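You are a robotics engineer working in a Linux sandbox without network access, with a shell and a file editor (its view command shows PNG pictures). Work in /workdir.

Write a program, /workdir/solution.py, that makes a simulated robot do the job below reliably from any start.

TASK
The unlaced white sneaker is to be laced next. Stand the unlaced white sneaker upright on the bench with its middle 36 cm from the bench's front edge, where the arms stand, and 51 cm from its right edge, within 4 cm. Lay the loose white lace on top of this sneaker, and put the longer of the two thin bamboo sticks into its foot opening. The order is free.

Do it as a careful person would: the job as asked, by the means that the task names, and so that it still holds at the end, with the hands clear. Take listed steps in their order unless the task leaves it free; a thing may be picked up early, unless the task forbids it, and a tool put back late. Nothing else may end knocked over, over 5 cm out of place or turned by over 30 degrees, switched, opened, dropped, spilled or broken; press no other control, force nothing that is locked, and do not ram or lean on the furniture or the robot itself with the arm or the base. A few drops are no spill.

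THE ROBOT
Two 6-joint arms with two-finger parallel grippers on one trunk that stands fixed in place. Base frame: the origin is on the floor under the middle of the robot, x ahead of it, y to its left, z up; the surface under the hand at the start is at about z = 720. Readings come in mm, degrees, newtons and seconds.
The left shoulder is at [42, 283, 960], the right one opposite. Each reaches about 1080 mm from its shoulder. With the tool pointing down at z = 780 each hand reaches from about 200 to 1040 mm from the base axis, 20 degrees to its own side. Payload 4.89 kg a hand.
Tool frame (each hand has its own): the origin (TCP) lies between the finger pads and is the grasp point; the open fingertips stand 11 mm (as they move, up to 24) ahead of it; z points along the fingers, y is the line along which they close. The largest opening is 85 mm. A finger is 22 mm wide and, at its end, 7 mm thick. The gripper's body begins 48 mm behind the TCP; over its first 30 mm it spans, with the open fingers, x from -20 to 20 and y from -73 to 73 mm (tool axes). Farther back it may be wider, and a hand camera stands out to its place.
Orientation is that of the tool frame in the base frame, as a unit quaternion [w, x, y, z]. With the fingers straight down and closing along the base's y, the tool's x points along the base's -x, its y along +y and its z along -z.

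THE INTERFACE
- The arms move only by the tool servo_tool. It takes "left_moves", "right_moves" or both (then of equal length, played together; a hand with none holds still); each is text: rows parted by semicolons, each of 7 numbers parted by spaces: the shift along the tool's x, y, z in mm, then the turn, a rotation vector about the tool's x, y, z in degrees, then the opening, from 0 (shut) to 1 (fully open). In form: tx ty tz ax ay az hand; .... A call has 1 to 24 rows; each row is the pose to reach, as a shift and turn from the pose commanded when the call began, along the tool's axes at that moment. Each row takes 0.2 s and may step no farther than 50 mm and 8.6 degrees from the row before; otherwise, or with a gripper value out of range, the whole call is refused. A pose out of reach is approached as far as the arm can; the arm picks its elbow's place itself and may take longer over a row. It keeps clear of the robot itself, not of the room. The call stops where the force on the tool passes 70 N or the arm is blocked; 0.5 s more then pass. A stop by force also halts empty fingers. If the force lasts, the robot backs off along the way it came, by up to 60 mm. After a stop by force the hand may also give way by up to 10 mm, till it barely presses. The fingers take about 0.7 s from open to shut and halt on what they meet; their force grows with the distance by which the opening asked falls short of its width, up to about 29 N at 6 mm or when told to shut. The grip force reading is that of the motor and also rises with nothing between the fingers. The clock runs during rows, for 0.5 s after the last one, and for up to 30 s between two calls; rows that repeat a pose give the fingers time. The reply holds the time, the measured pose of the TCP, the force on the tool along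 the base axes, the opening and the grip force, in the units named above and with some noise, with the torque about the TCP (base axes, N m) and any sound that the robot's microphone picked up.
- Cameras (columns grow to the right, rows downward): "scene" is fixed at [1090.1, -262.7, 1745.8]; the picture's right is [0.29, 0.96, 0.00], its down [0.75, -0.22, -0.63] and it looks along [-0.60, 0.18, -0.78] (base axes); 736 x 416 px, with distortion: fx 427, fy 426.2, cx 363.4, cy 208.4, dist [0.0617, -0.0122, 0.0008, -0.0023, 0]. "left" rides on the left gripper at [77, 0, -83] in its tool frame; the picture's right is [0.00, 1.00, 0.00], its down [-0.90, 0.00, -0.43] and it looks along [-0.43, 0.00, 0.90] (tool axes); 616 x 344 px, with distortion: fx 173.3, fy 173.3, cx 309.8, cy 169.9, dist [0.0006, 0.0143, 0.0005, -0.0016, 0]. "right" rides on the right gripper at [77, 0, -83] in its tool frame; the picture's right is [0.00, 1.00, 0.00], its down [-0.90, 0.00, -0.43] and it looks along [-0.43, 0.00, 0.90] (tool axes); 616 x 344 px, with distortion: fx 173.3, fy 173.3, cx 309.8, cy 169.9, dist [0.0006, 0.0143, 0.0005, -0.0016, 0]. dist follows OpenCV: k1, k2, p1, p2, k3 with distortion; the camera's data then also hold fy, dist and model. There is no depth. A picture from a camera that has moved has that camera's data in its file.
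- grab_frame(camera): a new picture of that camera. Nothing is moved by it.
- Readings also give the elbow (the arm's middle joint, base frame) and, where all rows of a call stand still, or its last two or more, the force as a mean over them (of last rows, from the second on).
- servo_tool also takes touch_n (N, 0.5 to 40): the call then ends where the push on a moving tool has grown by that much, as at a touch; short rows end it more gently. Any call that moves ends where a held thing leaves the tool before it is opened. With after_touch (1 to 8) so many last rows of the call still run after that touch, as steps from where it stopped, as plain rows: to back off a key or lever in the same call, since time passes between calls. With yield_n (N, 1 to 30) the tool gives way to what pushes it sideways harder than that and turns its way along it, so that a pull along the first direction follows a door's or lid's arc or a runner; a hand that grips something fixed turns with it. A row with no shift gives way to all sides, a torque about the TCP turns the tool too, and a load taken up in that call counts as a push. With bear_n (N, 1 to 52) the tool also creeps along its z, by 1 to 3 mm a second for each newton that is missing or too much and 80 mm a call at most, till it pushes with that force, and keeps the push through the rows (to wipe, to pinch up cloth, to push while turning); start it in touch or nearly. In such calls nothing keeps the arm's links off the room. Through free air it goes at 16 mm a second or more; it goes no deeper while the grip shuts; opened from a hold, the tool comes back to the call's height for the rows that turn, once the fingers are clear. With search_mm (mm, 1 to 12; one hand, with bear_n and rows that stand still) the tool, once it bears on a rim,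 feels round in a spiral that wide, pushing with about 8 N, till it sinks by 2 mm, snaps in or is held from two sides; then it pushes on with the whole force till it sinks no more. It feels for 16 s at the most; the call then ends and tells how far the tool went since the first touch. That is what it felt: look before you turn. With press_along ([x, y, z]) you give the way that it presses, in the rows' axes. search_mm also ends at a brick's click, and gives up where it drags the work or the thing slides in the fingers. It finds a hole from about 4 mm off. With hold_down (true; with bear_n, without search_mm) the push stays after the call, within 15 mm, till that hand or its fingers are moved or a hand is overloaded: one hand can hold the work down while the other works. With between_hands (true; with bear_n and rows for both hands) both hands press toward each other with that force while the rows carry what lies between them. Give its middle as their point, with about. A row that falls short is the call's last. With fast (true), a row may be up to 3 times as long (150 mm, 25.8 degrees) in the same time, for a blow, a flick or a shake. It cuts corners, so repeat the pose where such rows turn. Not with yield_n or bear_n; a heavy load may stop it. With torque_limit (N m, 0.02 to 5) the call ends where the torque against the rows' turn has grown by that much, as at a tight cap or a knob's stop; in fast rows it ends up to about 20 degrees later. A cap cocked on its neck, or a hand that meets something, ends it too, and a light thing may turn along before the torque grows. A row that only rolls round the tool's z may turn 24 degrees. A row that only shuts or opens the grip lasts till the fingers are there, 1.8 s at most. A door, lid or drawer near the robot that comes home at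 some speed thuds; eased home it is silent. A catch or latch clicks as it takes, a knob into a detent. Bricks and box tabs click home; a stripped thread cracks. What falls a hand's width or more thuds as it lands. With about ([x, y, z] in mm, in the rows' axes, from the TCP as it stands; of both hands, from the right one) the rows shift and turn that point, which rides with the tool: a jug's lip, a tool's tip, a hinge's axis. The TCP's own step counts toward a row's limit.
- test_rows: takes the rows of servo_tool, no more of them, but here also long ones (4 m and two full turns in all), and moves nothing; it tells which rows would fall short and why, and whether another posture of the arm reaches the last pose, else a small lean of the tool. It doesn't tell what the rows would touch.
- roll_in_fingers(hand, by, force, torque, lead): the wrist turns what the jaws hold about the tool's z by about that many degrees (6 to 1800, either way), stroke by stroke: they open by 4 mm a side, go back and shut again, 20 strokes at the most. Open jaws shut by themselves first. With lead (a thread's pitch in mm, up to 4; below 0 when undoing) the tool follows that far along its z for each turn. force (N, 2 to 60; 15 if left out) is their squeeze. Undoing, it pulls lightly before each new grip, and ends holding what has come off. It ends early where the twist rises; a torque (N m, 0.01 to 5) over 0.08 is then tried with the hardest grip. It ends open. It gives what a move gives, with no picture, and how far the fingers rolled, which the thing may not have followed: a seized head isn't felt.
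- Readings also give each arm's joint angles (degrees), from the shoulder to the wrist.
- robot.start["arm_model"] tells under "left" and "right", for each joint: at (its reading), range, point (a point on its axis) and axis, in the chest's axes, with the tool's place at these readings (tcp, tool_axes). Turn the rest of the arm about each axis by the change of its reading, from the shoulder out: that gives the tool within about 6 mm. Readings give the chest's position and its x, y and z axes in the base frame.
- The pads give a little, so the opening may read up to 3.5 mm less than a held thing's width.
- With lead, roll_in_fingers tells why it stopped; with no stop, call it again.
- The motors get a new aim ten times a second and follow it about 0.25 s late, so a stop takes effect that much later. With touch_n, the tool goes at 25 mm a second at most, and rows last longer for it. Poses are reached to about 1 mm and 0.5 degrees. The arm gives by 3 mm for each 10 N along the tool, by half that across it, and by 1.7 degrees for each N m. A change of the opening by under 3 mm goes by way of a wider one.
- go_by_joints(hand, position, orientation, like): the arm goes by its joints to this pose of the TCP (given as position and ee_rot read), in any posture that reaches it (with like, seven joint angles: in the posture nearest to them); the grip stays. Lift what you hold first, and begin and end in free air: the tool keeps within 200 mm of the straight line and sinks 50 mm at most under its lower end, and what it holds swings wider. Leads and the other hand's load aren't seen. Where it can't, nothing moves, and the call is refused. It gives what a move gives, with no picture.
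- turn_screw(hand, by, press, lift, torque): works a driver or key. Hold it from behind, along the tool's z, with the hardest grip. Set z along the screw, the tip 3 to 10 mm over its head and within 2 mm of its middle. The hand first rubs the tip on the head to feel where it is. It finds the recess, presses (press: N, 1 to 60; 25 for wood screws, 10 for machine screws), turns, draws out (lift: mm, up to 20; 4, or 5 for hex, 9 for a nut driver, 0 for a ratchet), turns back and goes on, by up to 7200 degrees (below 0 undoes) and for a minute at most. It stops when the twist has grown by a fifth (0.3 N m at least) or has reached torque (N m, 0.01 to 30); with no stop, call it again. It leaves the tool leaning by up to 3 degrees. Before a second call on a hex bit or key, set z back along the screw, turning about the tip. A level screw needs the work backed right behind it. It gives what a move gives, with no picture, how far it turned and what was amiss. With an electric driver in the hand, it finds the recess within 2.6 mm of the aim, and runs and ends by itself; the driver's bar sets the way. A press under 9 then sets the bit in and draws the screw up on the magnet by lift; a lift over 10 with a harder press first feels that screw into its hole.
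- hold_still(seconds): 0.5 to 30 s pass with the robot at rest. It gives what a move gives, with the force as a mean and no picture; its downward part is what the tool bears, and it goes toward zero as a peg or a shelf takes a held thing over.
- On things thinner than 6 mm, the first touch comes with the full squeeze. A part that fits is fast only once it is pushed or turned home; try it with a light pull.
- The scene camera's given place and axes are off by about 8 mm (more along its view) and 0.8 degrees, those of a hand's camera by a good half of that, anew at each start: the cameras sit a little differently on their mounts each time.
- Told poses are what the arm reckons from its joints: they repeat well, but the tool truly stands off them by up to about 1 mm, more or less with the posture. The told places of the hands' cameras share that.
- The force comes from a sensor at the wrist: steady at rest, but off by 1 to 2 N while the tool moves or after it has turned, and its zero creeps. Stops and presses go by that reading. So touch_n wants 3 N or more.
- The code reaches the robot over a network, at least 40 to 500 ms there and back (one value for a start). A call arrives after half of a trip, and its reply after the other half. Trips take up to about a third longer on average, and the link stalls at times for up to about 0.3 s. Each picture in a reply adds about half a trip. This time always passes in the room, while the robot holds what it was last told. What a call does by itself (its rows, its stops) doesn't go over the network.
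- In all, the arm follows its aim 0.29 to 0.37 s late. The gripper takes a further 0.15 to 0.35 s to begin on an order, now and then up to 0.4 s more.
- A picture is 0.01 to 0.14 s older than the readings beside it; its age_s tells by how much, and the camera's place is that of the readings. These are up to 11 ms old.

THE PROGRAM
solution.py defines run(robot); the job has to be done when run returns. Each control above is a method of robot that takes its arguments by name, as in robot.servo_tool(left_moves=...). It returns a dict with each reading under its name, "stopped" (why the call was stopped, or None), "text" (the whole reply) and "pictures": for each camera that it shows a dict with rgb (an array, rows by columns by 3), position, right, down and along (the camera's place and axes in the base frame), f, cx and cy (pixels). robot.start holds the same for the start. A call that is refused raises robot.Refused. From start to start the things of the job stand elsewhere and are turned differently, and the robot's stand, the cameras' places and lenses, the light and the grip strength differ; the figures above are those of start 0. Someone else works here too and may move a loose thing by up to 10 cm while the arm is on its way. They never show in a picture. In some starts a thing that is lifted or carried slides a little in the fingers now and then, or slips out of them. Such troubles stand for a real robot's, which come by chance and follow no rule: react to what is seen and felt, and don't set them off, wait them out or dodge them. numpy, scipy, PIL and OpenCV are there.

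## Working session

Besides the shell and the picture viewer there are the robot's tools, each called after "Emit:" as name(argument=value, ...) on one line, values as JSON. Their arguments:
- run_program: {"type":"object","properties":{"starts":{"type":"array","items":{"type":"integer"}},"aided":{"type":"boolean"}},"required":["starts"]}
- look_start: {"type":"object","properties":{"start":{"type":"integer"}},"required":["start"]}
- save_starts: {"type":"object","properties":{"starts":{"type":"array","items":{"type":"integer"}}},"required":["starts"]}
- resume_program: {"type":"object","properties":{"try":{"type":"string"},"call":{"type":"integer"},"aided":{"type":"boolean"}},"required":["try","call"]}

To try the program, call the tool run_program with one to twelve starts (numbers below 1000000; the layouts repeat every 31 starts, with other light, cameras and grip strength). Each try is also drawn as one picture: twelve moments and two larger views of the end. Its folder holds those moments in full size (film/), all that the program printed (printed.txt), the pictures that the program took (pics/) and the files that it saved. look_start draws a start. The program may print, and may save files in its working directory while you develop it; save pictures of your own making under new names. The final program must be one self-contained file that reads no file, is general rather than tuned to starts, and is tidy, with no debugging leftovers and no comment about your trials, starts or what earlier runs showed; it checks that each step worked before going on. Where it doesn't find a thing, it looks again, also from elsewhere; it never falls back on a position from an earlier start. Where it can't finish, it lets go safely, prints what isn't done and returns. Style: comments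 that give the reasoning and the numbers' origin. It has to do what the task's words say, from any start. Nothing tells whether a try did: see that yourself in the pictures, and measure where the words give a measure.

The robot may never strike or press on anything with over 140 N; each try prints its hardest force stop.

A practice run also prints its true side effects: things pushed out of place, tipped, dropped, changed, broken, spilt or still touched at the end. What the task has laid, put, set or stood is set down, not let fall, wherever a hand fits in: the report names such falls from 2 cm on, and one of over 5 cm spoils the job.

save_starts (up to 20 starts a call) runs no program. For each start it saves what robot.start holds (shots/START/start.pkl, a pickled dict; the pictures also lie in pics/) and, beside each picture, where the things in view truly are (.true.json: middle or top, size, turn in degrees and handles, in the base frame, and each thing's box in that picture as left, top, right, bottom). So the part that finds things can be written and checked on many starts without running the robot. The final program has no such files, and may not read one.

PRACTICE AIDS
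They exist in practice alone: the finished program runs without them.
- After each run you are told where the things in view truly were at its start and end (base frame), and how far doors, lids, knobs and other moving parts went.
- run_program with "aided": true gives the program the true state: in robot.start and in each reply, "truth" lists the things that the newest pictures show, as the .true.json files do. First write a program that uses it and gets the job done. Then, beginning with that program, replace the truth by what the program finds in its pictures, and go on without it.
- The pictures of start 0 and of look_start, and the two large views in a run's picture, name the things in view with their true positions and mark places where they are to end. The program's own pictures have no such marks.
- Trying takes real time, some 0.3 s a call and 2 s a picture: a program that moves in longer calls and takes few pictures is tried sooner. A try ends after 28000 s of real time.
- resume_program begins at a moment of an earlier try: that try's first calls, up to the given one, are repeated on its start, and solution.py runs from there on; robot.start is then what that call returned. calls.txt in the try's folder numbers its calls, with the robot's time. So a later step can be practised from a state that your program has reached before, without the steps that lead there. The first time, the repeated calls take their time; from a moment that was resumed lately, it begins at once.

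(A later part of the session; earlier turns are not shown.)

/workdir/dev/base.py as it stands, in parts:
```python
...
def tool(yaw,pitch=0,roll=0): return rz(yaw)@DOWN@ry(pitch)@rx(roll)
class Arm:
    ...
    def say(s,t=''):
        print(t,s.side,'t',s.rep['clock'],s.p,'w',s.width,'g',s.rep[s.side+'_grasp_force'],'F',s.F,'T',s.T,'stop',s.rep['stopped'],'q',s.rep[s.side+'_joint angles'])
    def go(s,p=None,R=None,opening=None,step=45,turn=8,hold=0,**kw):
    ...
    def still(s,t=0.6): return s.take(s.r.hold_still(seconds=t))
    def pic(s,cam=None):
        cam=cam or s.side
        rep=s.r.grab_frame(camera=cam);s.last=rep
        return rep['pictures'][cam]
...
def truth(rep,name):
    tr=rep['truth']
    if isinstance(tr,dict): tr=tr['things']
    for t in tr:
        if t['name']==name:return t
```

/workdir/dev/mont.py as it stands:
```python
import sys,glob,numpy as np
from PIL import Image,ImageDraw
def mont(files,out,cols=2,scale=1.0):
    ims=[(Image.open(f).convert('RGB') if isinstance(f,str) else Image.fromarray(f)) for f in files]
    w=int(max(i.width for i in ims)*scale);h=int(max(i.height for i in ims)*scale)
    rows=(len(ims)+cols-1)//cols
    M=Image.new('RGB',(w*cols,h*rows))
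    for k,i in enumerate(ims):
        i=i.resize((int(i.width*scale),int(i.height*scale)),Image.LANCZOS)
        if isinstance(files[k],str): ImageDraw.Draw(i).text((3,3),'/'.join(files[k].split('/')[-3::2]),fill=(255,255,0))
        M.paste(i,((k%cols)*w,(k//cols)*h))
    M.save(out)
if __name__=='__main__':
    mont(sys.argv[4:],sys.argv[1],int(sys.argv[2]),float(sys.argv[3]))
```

View /workdir/runs/002_start4/film.png

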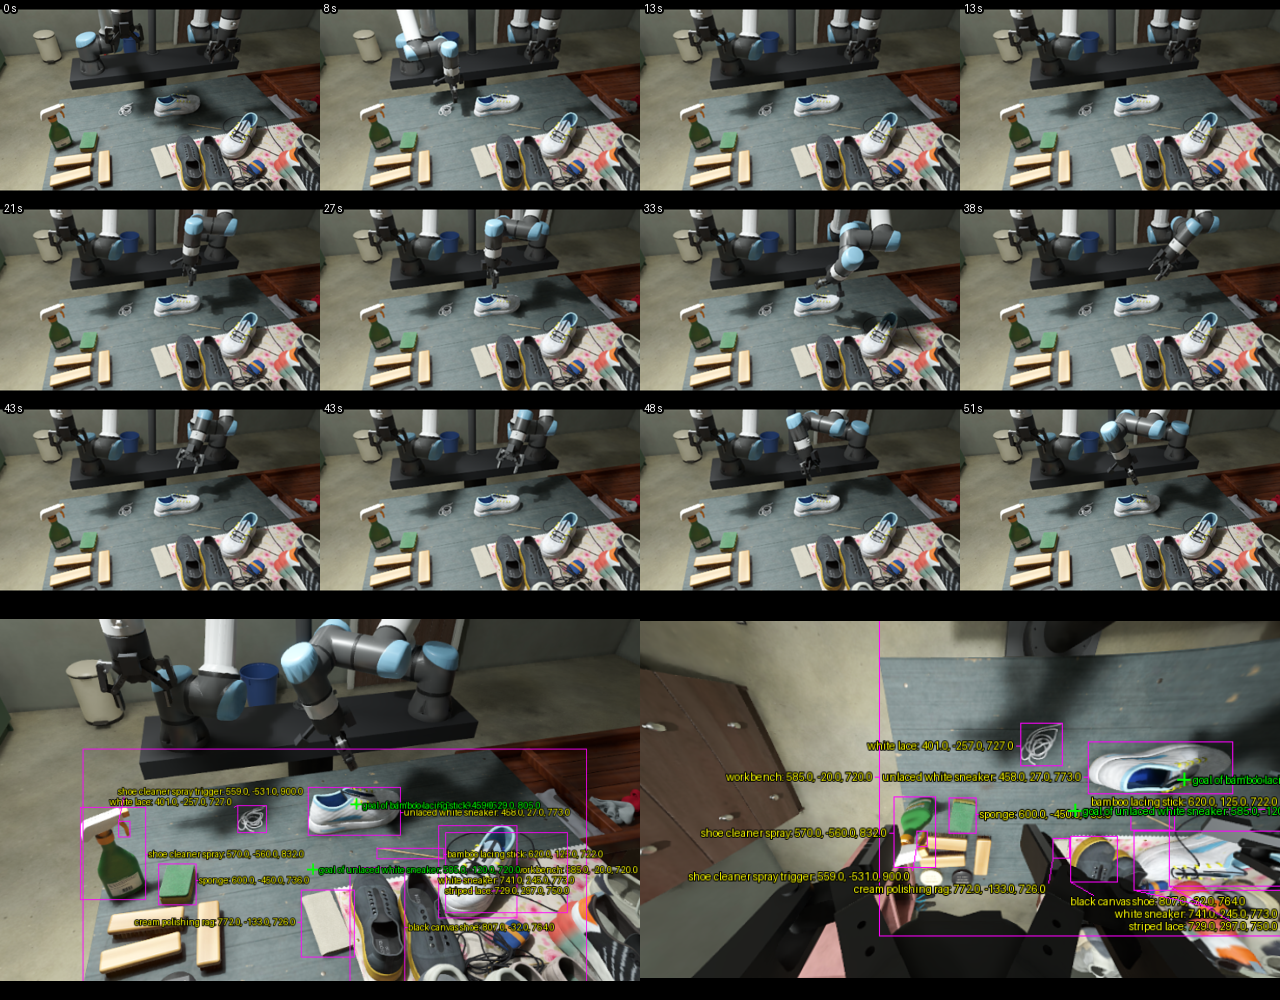

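```bash
cd /workdir; P=runs/002_start4/pics; python3 dev/mont.py /tmp/a.png 2 1.3 $P/002_right.png $P/004_right.png $P/007_right.png $P/009_right.png $P/015_left.png $P/018_left.png; python3 dev/mont.py /tmp/b.png 2 1.3 $P/021_left.png $P/026_left.png $P/031_left.png $P/033_left.png $P/038_left.png $P/043_left.png
```

```text
(no output)
```

View /tmp/a.png

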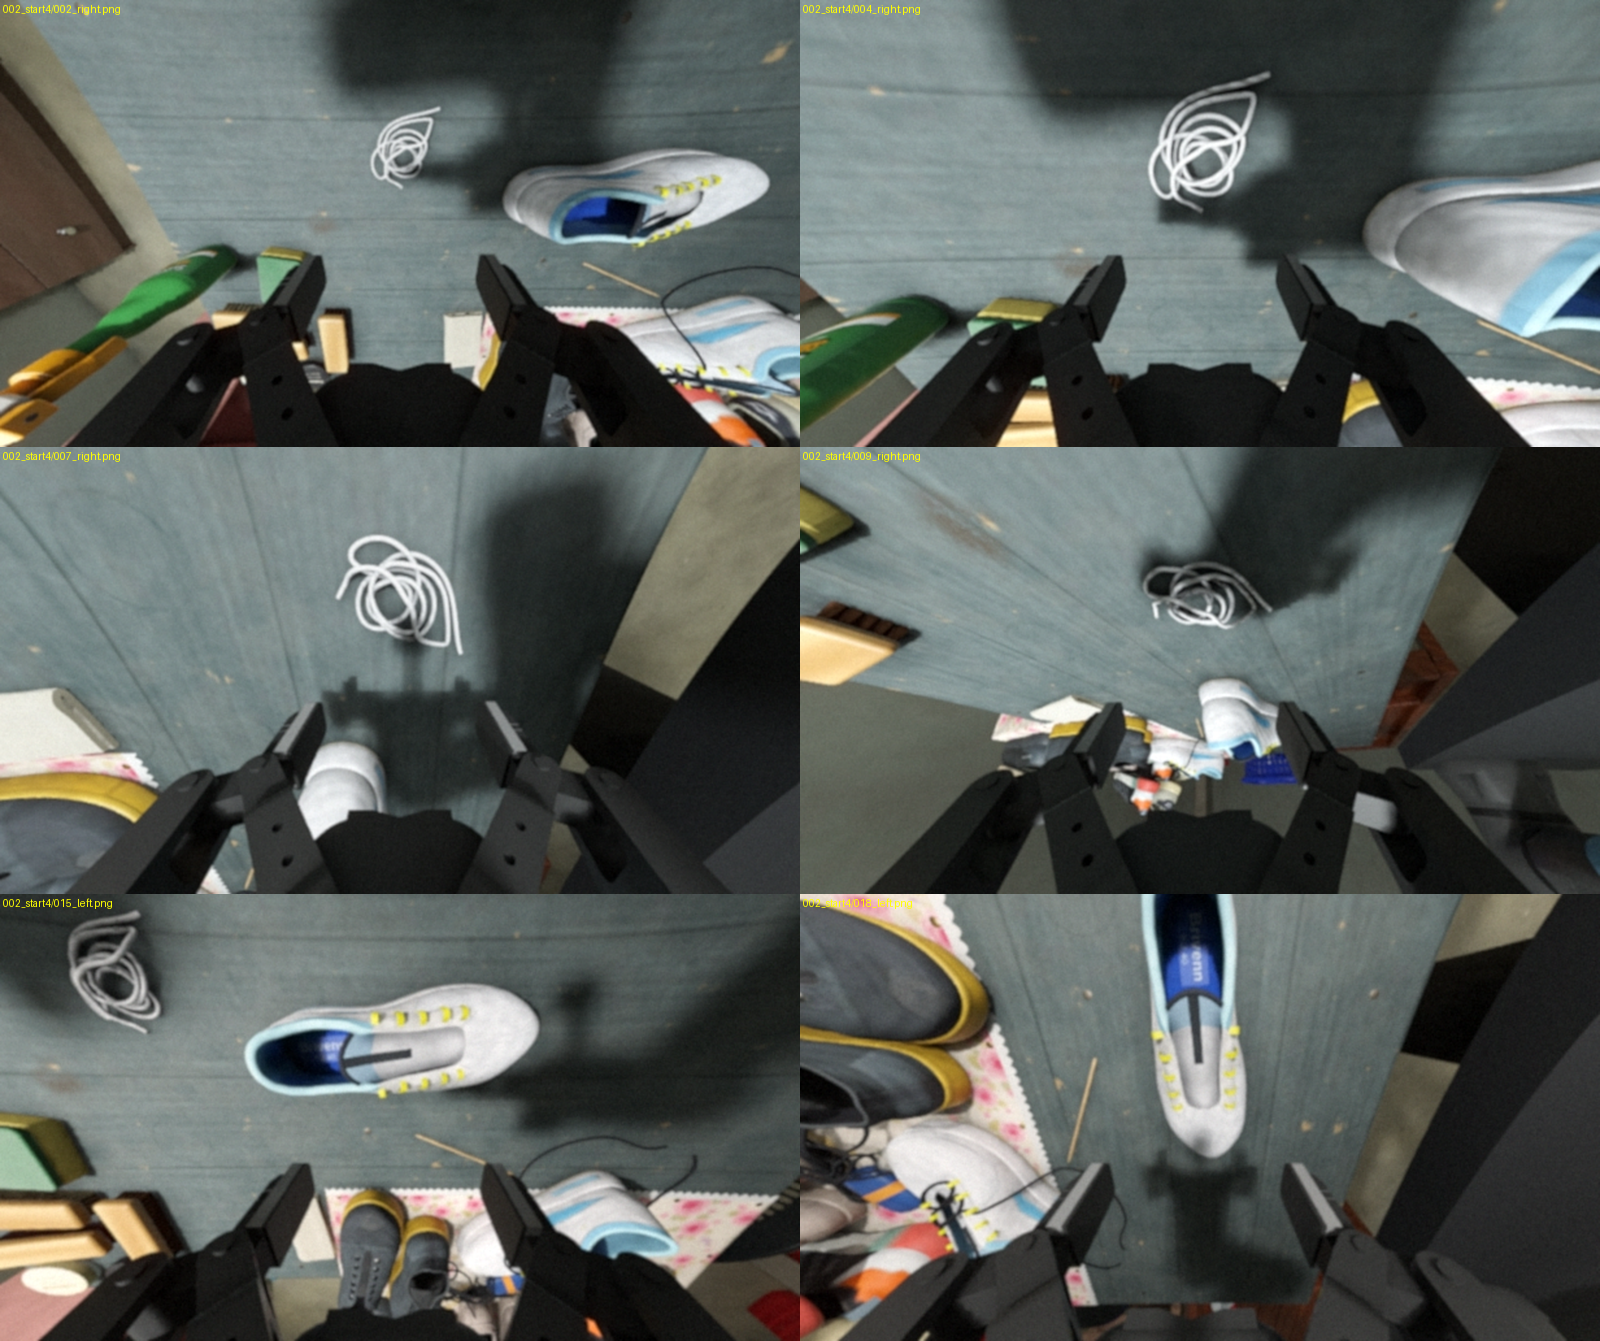

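View /tmp/b.png

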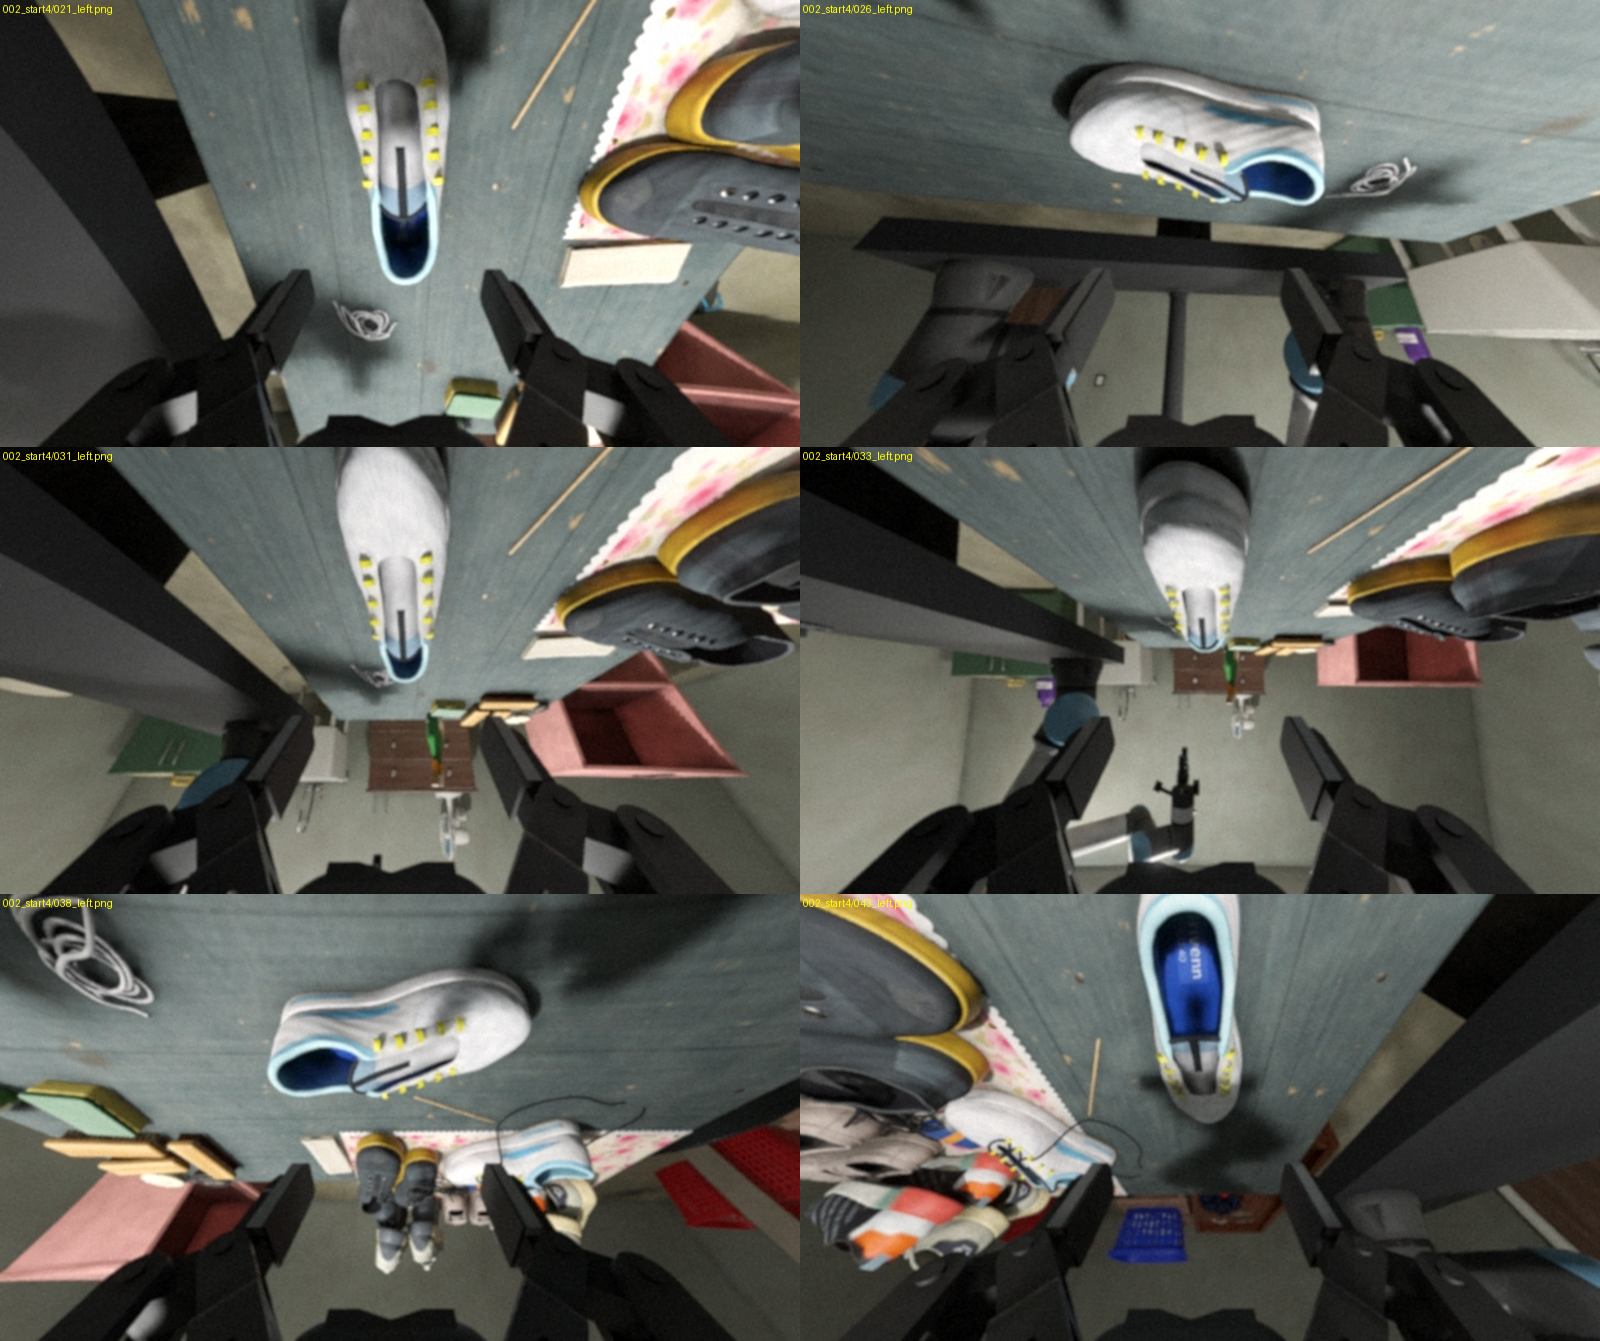

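```bash
cd /workdir; cat > dev/cam.py <<'E'
import numpy as np, cv2
from scipy.spatial.transform import Rotation as Rot
def KD(p): return np.array([[p['f'],0,p['cx']],[0,p.get('fy',p['f']),p['cy']],[0,0,1.]]),np.array(p.get('dist',[0]*5),float)
def pose(p,c=None):
    R=np.stack([p['right'],p['down'],p['along']],1).astype(float);t=np.array(p['position'],float)
    if c is not None: t=t+R@c[:3];R=R@Rot.from_rotvec(c[3:6],degrees=True).as_matrix()
    return R,t
def proj(p,X,c=None):
    R,t=pose(p,c);K,D=KD(p);Y=(np.asarray(X,float)-t)@R
    z=np.maximum(Y[...,2],1e-3);x=Y[...,0]/z;y=Y[...,1]/z;r=np.minimum(x*x+y*y,9);k=1+D[0]*r+D[1]*r*r
    return np.stack([K[0,0]*(x*k+2*D[2]*x*y+D[3]*(r+2*x*x))+K[0,2],K[1,1]*(y*k+D[2]*(r+2*y*y)+2*D[3]*x*y)+K[1,2]],-1)
def rays(p,uv,c=None):
    R,t=pose(p,c);K,D=KD(p)
    n=cv2.undistortPointsIter(np.asarray(uv,float).reshape(-1,1,2),K,D,None,None,(3,50,1e-9)).reshape(-1,2)
    d=np.c_[n,np.ones(len(n))]@R.T
    return t,d/np.linalg.norm(d,axis=1)[:,None]
def onz(p,uv,z,c=None):
    t,d=rays(p,uv,c);return t+d*((z-t[2])/d[:,2])[:,None]
def rz(a): return Rot.from_euler('z',a,degrees=True).as_matrix()
E
cat > dev/tri.py <<'E'
import pickle,sys;sys.path.insert(0,'dev')
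from cam import *
from scipy.optimize import least_squares
P=pickle.load(open('runs/002_start4/views.pkl','rb'))[4:]
S=np.array([458,27,720.]);RS=rz(93)
def blobs(p):
    a=p['rgb'].astype(float);y=(np.minimum(a[...,0],a[...,1])-a[...,2])/(a[...,1]+15)
    m=(y>.28)&(a[...,1]>.93*a[...,0])
    n,l,st,c=cv2.connectedComponentsWithStats(m.astype(np.uint8))
    return c[1:][(st[1:,4]>3)&(st[1:,4]<200)]
B=[blobs(p) for p in P]
# voting
g=np.stack(np.meshgrid(np.arange(-50,90,1.5),np.arange(-50,50,1.5),np.arange(50,120,1.5),indexing='ij'),-1).reshape(-1,3)
sc=np.zeros(len(g))
for p,b in zip(P,B):
    uv=proj(p,g@RS.T+S)
    from scipy.spatial import cKDTree
    d,_=cKDTree(b).query(uv);sc+=np.exp(-d*d/2/16)
E=[]
for k in range(10):
    i=sc.argmax();E.append(g[i]);print(g[i],sc[i]);sc[np.linalg.norm((g-g[i])[:,:2],axis=1)<12]=0
E=np.array(E);c=np.zeros(6)
for it in range(4):
    M=[]
    for j,(p,b) in enumerate(zip(P,B)):
        uv=proj(p,E@RS.T+S,c);d,i=cKDTree(b).query(uv)
        M+=[(j,k,b[i[k]]) for k in range(10) if d[k]<[7,4,3,2][it]]
    def res(x):
        e=x[6:].reshape(-1,3)@RS.T+S
        U=[proj(p,e,x[:6]) for p in P]
        return np.concatenate([U[j][k]-u for j,k,u in M]+[x[:3]/10,x[3:6]/1])
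    r=least_squares(res,np.r_[c,E.ravel()],loss='soft_l1');c=r.x[:6];E=r.x[6:].reshape(-1,3)
    print(len(M),np.std(r.fun),c.round(2))
E=E[np.lexsort((E[:,0],E[:,1]>0))];print(E.round(1))
pickle.dump((c,E),open('dev/c4.pkl','wb'))
E
python3 dev/tri.py
```

```text
[40.  29.5 72.5] 11.408216992500293
[56.5 29.5 66.5] 11.346715223036675
[20.5 28.  80. ] 11.33301729133927
[ 1.  29.5 87.5] 11.238528165922006
[  1.  -27.5  87.5] 11.161687488212076
[ 20.5 -27.5  80. ] 11.095399964036234
[ 40.  -27.5  71. ] 10.890820456734826
[-17. -32.  92.] 10.386790113565596
[ 56.5 -26.   65. ] 10.376044697841342
[-18.5  31.   90.5] 9.87418090819784
128 0.7360964922587904 [ 2.62 -0.02  2.34  0.36 -0.11  0.33]
126 0.572761654601388 [ 2.85  0.61  1.7   0.46 -0.18  0.35]
125 0.5216416190683646 [ 2.84  0.5   1.74  0.43 -0.16  0.31]
124 0.5062376918474953 [ 2.84  0.43  1.65  0.4  -0.18  0.36]
[[-17.1 -31.7  91.1]
 [  1.5 -28.4  85.8]
 [ 20.8 -28.2  79.5]
 [ 40.2 -27.8  70.1]
 [ 56.9 -26.4  63.3]
 [-16.8  30.4  90.5]
 [  2.1  28.7  86.2]
 [ 20.6  27.8  78.1]
 [ 40.5  29.   70.7]
 [ 57.6  28.8  65.7]]
```

```bash
cd /workdir; cat > dev/hull.py <<'E'
import pickle,sys;sys.path.insert(0,'dev')
from cam import *
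from mont import mont
from PIL import Image
import scipy.ndimage as ni
P=pickle.load(open('runs/002_start4/views.pkl','rb'))[4:]
c,E=pickle.load(open('dev/c4.pkl','rb'))
S=np.array([458,27,720.]);RS=rz(93)
xs,ys,zs=np.arange(-150,150,2.),np.arange(-70,70,2.),np.arange(0,125,2.)
g=np.stack(np.meshgrid(xs,ys,zs,indexing='ij'),-1)
out=np.zeros(g.shape[:3]);col=np.zeros(g.shape[:3]);seen=np.zeros(g.shape[:3]);V=[]
for p in P:
    im=p['rgb']
    def fill(lo,hi):
        b=np.array([[x,y,z] for x in(lo[0],hi[0]) for y in (lo[1],hi[1]) for z in (lo[2],hi[2])])
        m=np.zeros(im.shape[:2],np.uint8);cv2.fillConvexPoly(m,cv2.convexHull(proj(p,b@RS.T+S,c).astype(np.int32)),1);return m>0
    m=np.zeros(im.shape[:2],np.uint8)
    m[fill((-145,-60,0),(145,60,112))]=2
    m[fill((-130,-40,0),(120,40,50))]=3;m[fill((-125,-30,0),(0,30,95))]=3
    m[fill((-115,-25,5),(105,25,45))]=1;m[fill((-110,-22,5),(0,22,85))]=1
    cv2.grabCut(im,m,None,np.zeros((1,65)),np.zeros((1,65)),4,cv2.GC_INIT_WITH_MASK)
    f=ni.binary_fill_holes((m&1)>0)
    v=im.copy();v[f^ni.binary_erosion(f)]=(255,0,0);V.append(v)
    uv=proj(p,g@RS.T+S,c);u=np.round(uv).astype(int);ok=(u[...,0]>=0)&(u[...,0]<616)&(u[...,1]>=0)&(u[...,1]<344)
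    u[~ok]=0
    out+=ok&~f[u[...,1],u[...,0]]
    a=im.astype(float);cy=((a[...,2]-a[...,0])>22)&(a[...,1]>150)&(a[...,1]-a[...,0]>20)
    col+=ok&cy[u[...,1],u[...,0]];seen+=ok
mont(V[:12],'/tmp/a.png',3,0.85)
H=out<=1
np.save('dev/hull.npy',H)
for i in range(0,len(xs),5):
    s=H[i]
    if s.any():
        print(int(xs[i]),'top',zs[s.any(0)].max(),'|',' '.join('z%d:%d..%d'%(zs[k],ys[s[:,k]].min(),ys[s[:,k]].max()) for k in range(5,55,5) if s[:,k].any()))
fr=ni.gaussian_filter(col/np.maximum(seen,8),.7)
for a in range(-150,151,15):
    d=np.array([-np.cos(np.radians(a)),np.sin(np.radians(a))]);q=g[...,:2]-[-75,0]
    m=(np.abs(q@[d[1],-d[0]])<1.5)&(q@d>15)&(g[...,2]>60)
    i=np.argmax(np.where(m,fr,0));print(a,g.reshape(-1,3)[i],fr.ravel()[i].round(2))
E
python3 dev/hull.py
```

```text
-150 top 0.0 | 
-140 top 48.0 | z10:-16..10 z20:-6..8 z30:-8..8 z40:-6..4
-130 top 78.0 | z10:-28..26 z20:-22..24 z30:-24..22 z40:-24..20 z50:-22..18 z60:-18..10 z70:-8..6
-120 top 98.0 | z10:-36..34 z20:-32..32 z30:-32..30 z40:-30..28 z50:-28..26 z60:-26..24 z70:-24..22 z80:-20..20 z90:-12..16
-110 top 102.0 | z10:-38..36 z20:-38..36 z30:-36..34 z40:-34..34 z50:-32..32 z60:-32..30 z70:-30..28 z80:-26..24 z90:-22..24 z100:-14..14
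-100 top 104.0 | z10:-40..36 z20:-40..40 z30:-40..38 z40:-38..36 z50:-34..34 z60:-34..32 z70:-32..30 z80:-30..28 z90:-26..24 z100:-16..14
-90 top 106.0 | z10:-40..38 z20:-40..40 z30:-40..38 z40:-40..38 z50:-30..36 z60:-36..34 z70:-34..32 z80:-30..30 z90:-24..24 z100:-16..14
-80 top 106.0 | z10:-40..36 z20:-40..40 z30:-40..40 z40:-38..38 z50:-36..36 z60:-32..34 z70:-34..32 z80:-30..30 z90:-24..22 z100:-14..12
-70 top 106.0 | z10:-42..38 z20:-42..40 z30:-40..38 z40:-38..38 z50:-38..36 z60:-30..34 z70:-34..32 z80:-30..32 z90:-22..20 z100:-12..12
-60 top 108.0 | z10:-42..36 z20:-42..38 z30:-42..38 z40:-40..36 z50:-36..36 z60:-34..34 z70:-34..32 z80:-30..30 z90:-24..22 z100:-14..10
-50 top 110.0 | z10:-42..36 z20:-42..38 z30:-42..38 z40:-40..36 z50:-38..34 z60:-36..34 z70:-34..32 z80:-30..30 z90:-22..24 z100:-14..10
-40 top 108.0 | z10:-42..36 z20:-42..38 z30:-42..38 z40:-40..36 z50:-40..34 z60:-38..34 z70:-32..32 z80:-32..30 z90:-28..26 z100:-12..14
-30 top 112.0 | z10:-44..38 z20:-44..38 z30:-44..38 z40:-42..38 z50:-40..36 z60:-38..36 z70:-32..34 z80:-32..30 z90:-30..26 z100:-20..18
-20 top 114.0 | z10:-46..38 z20:-44..38 z30:-46..38 z40:-44..38 z50:-42..36 z60:-40..32 z70:-36..34 z80:-32..32 z90:-30..32 z100:-22..20
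-10 top 116.0 | z10:-46..42 z20:-46..42 z30:-46..40 z40:-44..40 z50:-42..38 z60:-40..36 z70:-38..34 z80:-32..32 z90:-26..26 z100:-16..20
0 top 116.0 | z10:-48..44 z20:-48..44 z30:-46..44 z40:-44..42 z50:-42..38 z60:-40..38 z70:-38..34 z80:-30..30 z90:-28..24 z100:-16..14
10 top 110.0 | z10:-50..46 z20:-48..46 z30:-48..44 z40:-46..44 z50:-44..42 z60:-40..38 z70:-38..30 z80:-28..26 z90:-18..18 z100:-10..18
20 top 112.0 | z10:-50..48 z20:-50..48 z30:-48..48 z40:-46..44 z50:-44..42 z60:-40..36 z70:-34..32 z80:-30..30 z90:-18..18 z100:-12..8
30 top 104.0 | z10:-52..52 z20:-50..50 z30:-48..48 z40:-48..48 z50:-46..44 z60:-40..40 z70:-32..32 z80:-26..22 z90:-16..16 z100:-6..8
40 top 100.0 | z10:-52..52 z20:-50..50 z30:-48..50 z40:-46..48 z50:-44..46 z60:-40..40 z70:-32..34 z80:-22..26 z90:-12..12 z100:0..2
50 top 100.0 | z10:-52..52 z20:-50..50 z30:-48..50 z40:-46..48 z50:-44..46 z60:-38..38 z70:-26..26 z80:-18..22 z90:-12..14 z100:0..4
60 top 98.0 | z10:-50..46 z20:-50..48 z30:-48..50 z40:-46..48 z50:-42..44 z60:-34..36 z70:-26..28 z80:-18..20 z90:-8..10
70 top 92.0 | z10:-50..48 z20:-48..50 z30:-46..50 z40:-44..48 z50:-40..44 z60:-32..36 z70:-26..26 z80:-14..16 z90:-4..8
80 top 88.0 | z10:-48..48 z20:-48..50 z30:-46..48 z40:-42..46 z50:-38..44 z60:-30..34 z70:-20..26 z80:-10..16
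90 top 82.0 | z10:-46..46 z20:-44..46 z30:-42..46 z40:-40..44 z50:-36..44 z60:-26..34 z70:-16..24 z80:-4..14
100 top 76.0 | z10:-42..36 z20:-40..42 z30:-38..42 z40:-34..42 z50:-30..40 z60:-16..30 z70:-6..22
110 top 70.0 | z10:-36..30 z20:-34..32 z30:-32..34 z40:-28..36 z50:-22..34 z60:-10..26 z70:6..8
120 top 62.0 | z10:-28..24 z20:-26..26 z30:-24..26 z40:-18..26 z50:-12..28 z60:2..14
130 top 52.0 | z10:-14..18 z20:-16..20 z30:-12..20 z40:-2..20 z50:4..16
140 top 12.0 | z10:10..12
-150 [-32. -24.  92.] 0.89
-135 [-48. -26.  82.] 0.76
-120 [-60. -28.  78.] 0.88
-105 [-66. -28.  78.] 0.81
-90 [-76. -28.  82.] 0.76
-75 [-84. -28.  84.] 0.96
-60 [-92. -28.  84.] 0.98
-45 [-100.  -26.   86.] 0.97
-30 [-110.  -20.   90.] 0.92
-15 [-114.  -12.   96.] 0.78
0 [-116.    0.   98.] 0.66
15 [-114.   12.   96.] 0.71
30 [-110.   20.   92.] 0.9
45 [-100.   24.   88.] 0.93
60 [-90.  26.  82.] 0.91
75 [-82.  26.  82.] 0.89
90 [-76.  28.  80.] 0.76
105 [-68.  28.  76.] 0.61
120 [-58.  28.  78.] 0.81
135 [-50.  26.  78.] 0.86
150 [-32.  24.  92.] 0.89
```

View /tmp/a.png

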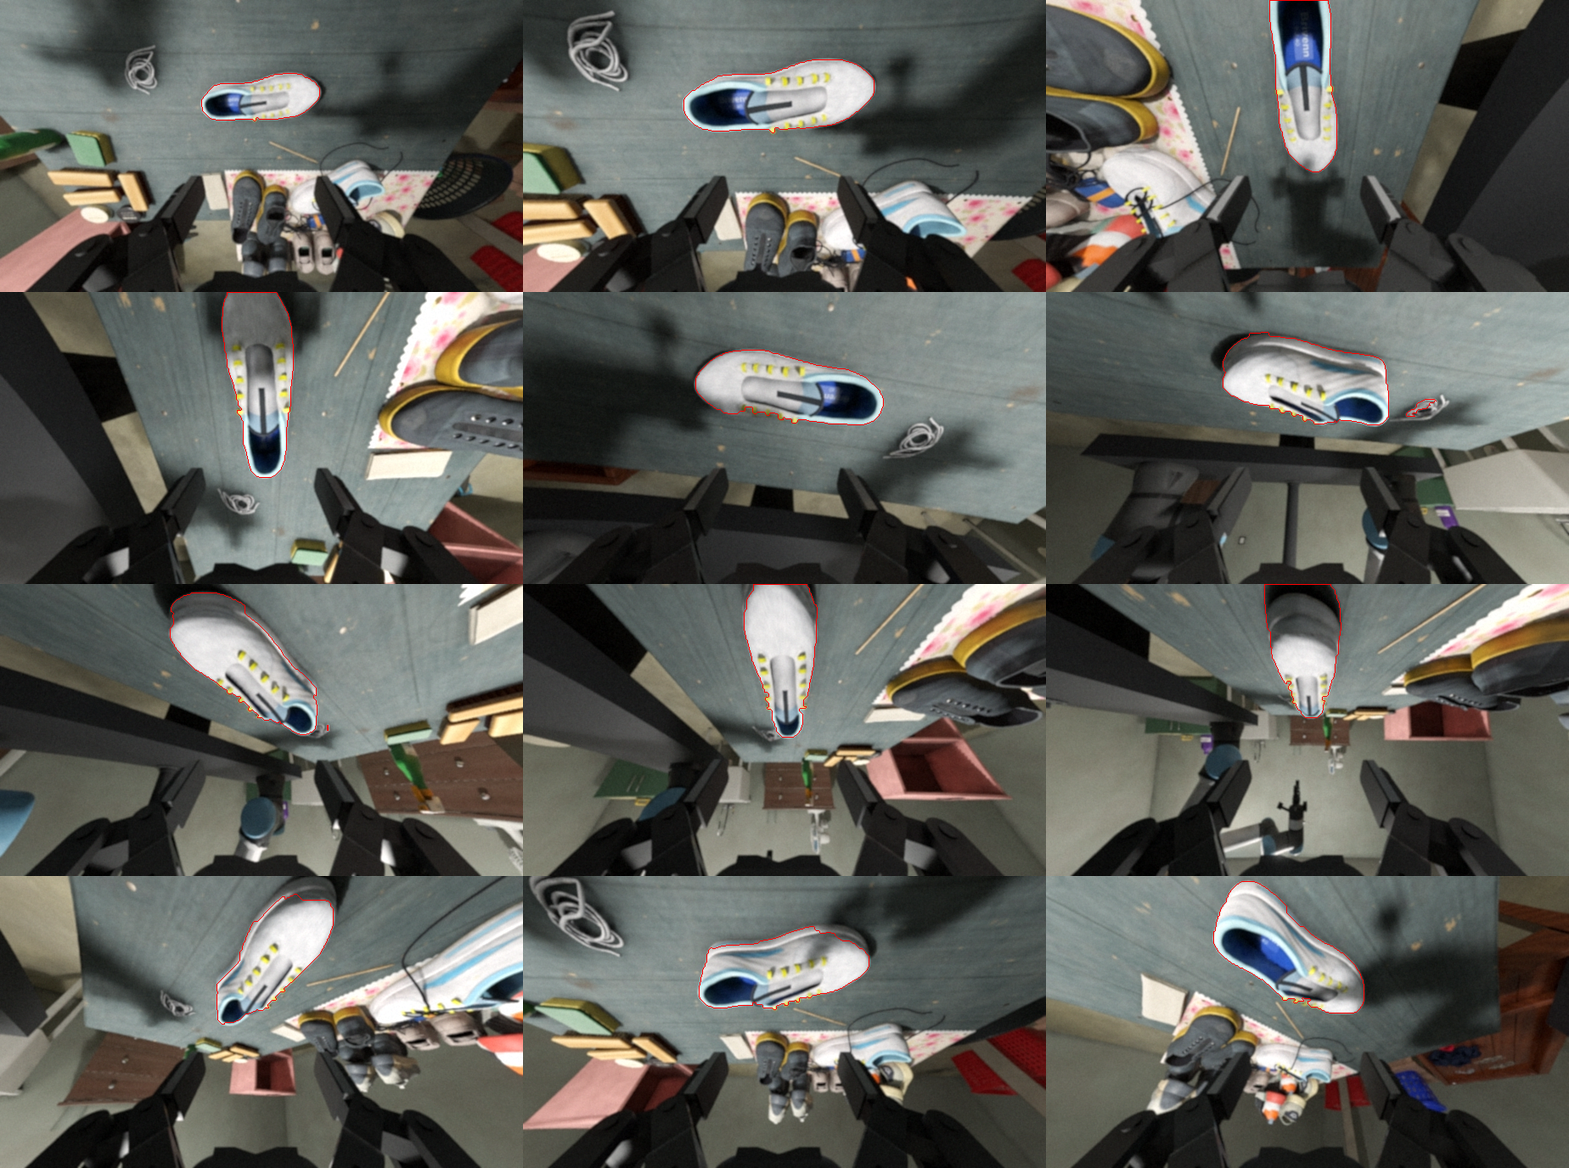

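```bash
cd /workdir; cat dev/base.py > solution.py; cat >> solution.py <<'E'
def run(robot):
    L=Arm(robot,'left');R=Arm(robot,'right')
    t=truth(robot.start,'unlaced white sneaker');S=np.array(t['centre']);S[2]=720;yaw=t['yaw']
    La=np.array(truth(robot.start,'white lace')['centre'])
    st=truth(robot.start,'bamboo lacing stick')
    G=np.array(truth(robot.start,'workbench')['top'])+[0,-100,0]
    Z=np.array([0,0,1.])
    R.go([400,-480,1100],tool(0))
    g=np.array([-45,-1,64])
    L.go(S+rz(yaw)@g+120*Z,tool(yaw-180),hold=2);L.say('above');L.pic()
    L.go(S+rz(yaw)@g+40*Z);
    L.go(S+rz(yaw)@g,step=5,touch_n=6);L.say('down');L.still();L.say();L.pic()
    L.go(opening=0,hold=3);L.say('shut');L.pic()
    L.go(L.p+35*Z,step=8,hold=4);L.say('lift');print(L.rep['text']);L.pic();L.pic('scene');print(truth(L.last,'unlaced white sneaker'))
    L.go(G+rz(90)@g+35*Z,tool(-90),step=20,hold=3);L.say('carried');L.pic('scene');print(truth(L.last,'unlaced white sneaker'))
    L.go(G+rz(90)@g-10*Z,step=3,touch_n=6);L.say('set');print(L.rep['text'])
    L.go(opening=1,hold=2);L.say('open')
    L.go(L.p+120*Z,step=20);L.pic();print(truth(L.last,'unlaced white sneaker'))
    L.go([450,-20,860],tool(-90,-60));L.say()
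    # lace
    R.go([La[0]+8,La[1],800],tool(-20),hold=2);R.pic()
    R.go([La[0]+8,La[1],750]);
    R.go([La[0]+8,La[1],725],step=2,touch_n=4);R.say('touch');R.pic()
    z0=R.p[2]
    R.go(R.p+Z*8,opening=.6,hold=2);R.say();R.pic()
    R.go([*R.p[:2],z0+14],opening=0,hold=2);R.say();R.pic();L.pic()
    R.go(R.p+Z*60,step=10,hold=2);R.say();R.pic();L.pic();print(truth(L.last,'white lace'))
    R.go(R.p+Z*100,step=10,hold=2);R.say();R.pic();L.pic();L.pic('scene');print(truth(L.last,'white lace'))
E
```

```text
(no output)
```

Emit:
run_program(starts=[4], aided=true)

```text
start 4: the program ran to its end; ended at 48 s after 36 calls; force stops 0; side effects: white lace is still touched; picture: runs/003_start4/film.png
truly, at the start (base frame, mm): unlaced white sneaker middle [458.0, 27.0, 773.0], turned 93.0 degrees; workbench top [585.0, -20.0, 720.0], turned -90.0 degrees; white lace middle [401.0, -257.0, 727.0]; bamboo lacing stick middle [620.0, 125.0, 722.0], turned 65.0 degrees; white sneaker middle [741.0, 245.0, 773.0], turned -54.0 degrees; striped lace middle [729.0, 297.0, 750.0]; shoe cleaner spray trigger middle [559.0, -531.0, 900.0], turned to -0.0 degrees (shut 0.0, open 20.0)
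truly, at the end (base frame, mm): unlaced white sneaker middle [583.0, -120.0, 773.0], turned 90.0 degrees; workbench top [585.0, -20.0, 720.0], turned -90.0 degrees; white lace middle [403.0, -251.0, 885.0]; bamboo lacing stick middle [620.0, 125.0, 722.0], turned 65.0 degrees; shoe cleaner spray trigger middle [559.0, -531.0, 900.0], turned to -0.0 degrees (shut 0.0, open 20.0); sponge middle [600.0, -450.0, 736.0]; shoe cleaner spray middle [570.0, -560.0, 832.0], turned -70.0 degrees; cream polishing rag middle [772.0, -133.0, 726.0], its own corners [[693.0, -107.0, 723.0], [695.0, -108.0, 729.0], [844.0, -97.0, 729.0], [842.0, -94.0, 723.0]], 55% lying open; black canvas shoe middle [807.0, -32.0, 764.0], turned 169.0 degrees; brown dusting brush middle [755.0, -385.0, 737.0], turned -2.0 degrees; white sneaker middle [741.0, 245.0, 773.0], turned -54.0 degrees; pale buffing brush middle [695.0, -510.0, 737.0], turned -95.0 degrees; striped lace middle [729.0, 297.0, 750.0]; black canvas shoe middle [868.0, 60.0, 764.0], turned -6.0 degrees
truly, parts that move: shoe cleaner spray trigger turns from 0 (shut) to 20 (open) degrees: -0 at the start, -0 to -0 on the way, -0 at the end
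[-0.01, -0.06, 0.02]
left_gripper_width: 74.0
left_grasp_force: 35.3
left_joint angles: [38.3, 52.0, 0.0, 67.6, 119.6, 90.3, -51.5]
left_elbow: [317.9, 207.1, 1220.9]
right_position: [399.8, -480.0, 1100.0]
right_ee_rot: [0.0, 0.0, 1.0, 0.0]
right_ft_force: [-0.5, 0.5, 0.2]
right_wrist_torque: [-0.07, -0.07, 0.0]
right_gripper_width: 85.3
right_grasp_force: 0.0
right_joint angles: [-32.9, -24.1, 0.0, 115.0, 90.8, 90.0, -32.8]
right_elbow: [-82.1, -319.9, 1348.0]
left joints allow a turn about the tool's z of: [120.0, -220.0]
chest position: [-0.2, -0.0, 959.9]
chest axes: [[1.0, 0.0, -0.0001], [0.0, 1.0, 0.0], [0.0001, 0.0, 1.0]]
stopped in row 14 (left hand): the force on the tool changed by as much as was asked; the commanded pose now lies on the row's line, as far along as the tool got
open left t 25.0 [ 586.2 -165.6  785.7] w 85.3 g 0.1 F [ 0.1 -0.4  0.3] T [ 0.07 -0.01 -0.02] stop None q [38.3, 52.0, 0.0, 67.6, 119.6, 90.3, -51.5]
{'name': 'unlaced white sneaker', 'centre': [583.0, -120.0, 773.0], 'size': [275.0, 107.0, 107.0], 'yaw': 90.0, 'tilt': 0, 'foot_top_z': [720.0, 827.0]}
 left t 29.9 [450.9 -19.4 860.3] w 85.3 g 0.1 F [-3.  -2.4  0.8] T [ 0.14 -0.18  0.33] stop None q [13.1, 32.3, 0.0, 130.9, 184.5, 32.1, -65.2]
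touch right t 37.4 [ 409.1 -256.5  730.9] w 85.3 g 0.1 F [-0.1  0.   0.9] T [-0.02  0.01  0.  ] stop stopped in row 12 (right hand): the force on the tool changed by as much as was asked; the commanded pose now lies on the row's line, as far along as the tool got q [4.9, 22.6, 0.0, 142.8, 165.4, 90.2, 24.8]
 right t 39.0 [ 409.3 -256.2  740.7] w 51.3 g 0.6 F [-1.3  0.9  5.5] T [ 0.06 -0.03 -0.02] stop None q [4.8, 20.5, 0.0, 142.7, 163.3, 90.0, 24.7]
 right t 40.6 [ 409.8 -255.4  744.2] w 14.9 g 5.0 F [1.3 1.5 1.6] T [-0.17  0.14 -0.03] stop None q [4.9, 19.8, 0.0, 142.6, 162.4, 90.1, 24.8]
 right t 43.7 [ 409.4 -256.8  802.8] w 8.1 g 35.2 F [-0.3  0.7 -0.3] T [-0.11 -0.04 -0.03] stop None q [5.0, 8.2, 0.0, 140.7, 148.7, 90.5, 25.0]
{'name': 'white lace', 'centre': [403.0, -251.0, 784.0], 'corners': [[448.0, -273.0, 762.0], [335.0, -208.0, 748.0], [335.0, -208.0, 748.0], [441.0, -279.0, 778.0]], 'top_z': 802.0}
 right t 47.6 [ 409.5 -257.   903.2] w 8.1 g 34.9 F [-0.5  0.3 -0.1] T [-0.07 -0.05 -0.02] stop None q [4.8, -6.8, 0.0, 134.0, 127.1, 90.1, 24.7]
{'name': 'white lace', 'centre': [403.0, -251.0, 885.0], 'corners': [[449.0, -273.0, 862.0], [335.0, -208.0, 847.0], [335.0, -208.0, 847.0], [441.0, -279.0, 878.0]], 'top_z': 902.0}
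```

```bash
cd /workdir; grep -E "^(above|down|shut|lift|carried|set| left|\{)" runs/003_start4/printed.txt | cut -c1-220; P=runs/003_start4/pics; python3 dev/mont.py /tmp/a.png 3 0.85 $(ls $P/*.png | tail -n +4 | grep -v scene)
```

```text
above left t 5.5 [460.9 -17.8 904.2] w 85.3 g 0.0 F [-0.8  4.1  0.5] T [-0.57 -0.08 -0.02] stop None q [34.4, 20.5, 0.0, 102.3, 122.8, 89.9, -52.5]
down left t 9.2 [461.3 -17.4 784.8] w 85.3 g 0.1 F [ 0.2 -0.1  0. ] T [ 0.03  0.04 -0.01] stop None q [34.4, 31.4, 0.0, 107.7, 139.1, 89.9, -52.5]
 left t 10.5 [461.4 -17.4 784.8] w 85.3 g 0.2 F [ 0.3 -0.3 -0.2] T [0.06 0.06 0.01] stop None q [34.4, 31.4, 0.0, 107.7, 139.1, 89.9, -52.5]
shut left t 12.9 [462.1 -17.7 785.9] w 74.0 g 35.5 F [ 2.3 -0.3  2.4] T [ 0.01  0.11 -0.03] stop None q [34.4, 31.3, 0.0, 107.7, 139.2, 90.0, -52.5]
lift left t 15.7 [461.3 -18.3 819. ] w 74.0 g 35.4 F [ 0.2 -0.3 -3.2] T [-0.06  0.01 -0.02] stop None q [34.5, 27.9, 0.0, 106.5, 134.3, 89.9, -52.4]
{'name': 'unlaced white sneaker', 'centre': [455.0, 27.0, 807.0], 'size': [275.0, 107.0, 107.0], 'yaw': 93.0, 'tilt': 0, 'foot_top_z': [753.0, 860.0]}
carried left t 19.6 [ 585.9 -164.6  819.5] w 74.0 g 35.1 F [ 0.6  0.1 -4. ] T [-0.13  0.09 -0.02] stop None q [38.3, 49.5, 0.0, 66.9, 116.5, 90.1, -51.6]
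{'name': 'unlaced white sneaker', 'centre': [582.0, -119.0, 807.0], 'size': [275.0, 107.0, 107.0], 'yaw': 90.0, 'tilt': 0, 'foot_top_z': [753.0, 861.0]}
set left t 23.4 [ 586.2 -165.6  785.7] w 74.0 g 35.3 F [-0.5 -0.2 -1.7] T [-0.01 -0.06  0.02] stop stopped in row 14 (left hand): the force on the tool changed by as much as was asked; the commanded pose now lies on the 
{'name': 'unlaced white sneaker', 'centre': [583.0, -120.0, 773.0], 'size': [275.0, 107.0, 107.0], 'yaw': 90.0, 'tilt': 0, 'foot_top_z': [720.0, 827.0]}
 left t 29.9 [450.9 -19.4 860.3] w 85.3 g 0.1 F [-3.  -2.4  0.8] T [ 0.14 -0.18  0.33] stop None q [13.1, 32.3, 0.0, 130.9, 184.5, 32.1, -65.2]
{'name': 'white lace', 'centre': [403.0, -251.0, 784.0], 'corners': [[448.0, -273.0, 762.0], [335.0, -208.0, 748.0], [335.0, -208.0, 748.0], [441.0, -279.0, 778.0]], 'top_z': 802.0}
{'name': 'white lace', 'centre': [403.0, -251.0, 885.0], 'corners': [[449.0, -273.0, 862.0], [335.0, -208.0, 847.0], [335.0, -208.0, 847.0], [441.0, -279.0, 878.0]], 'top_z': 902.0}
```

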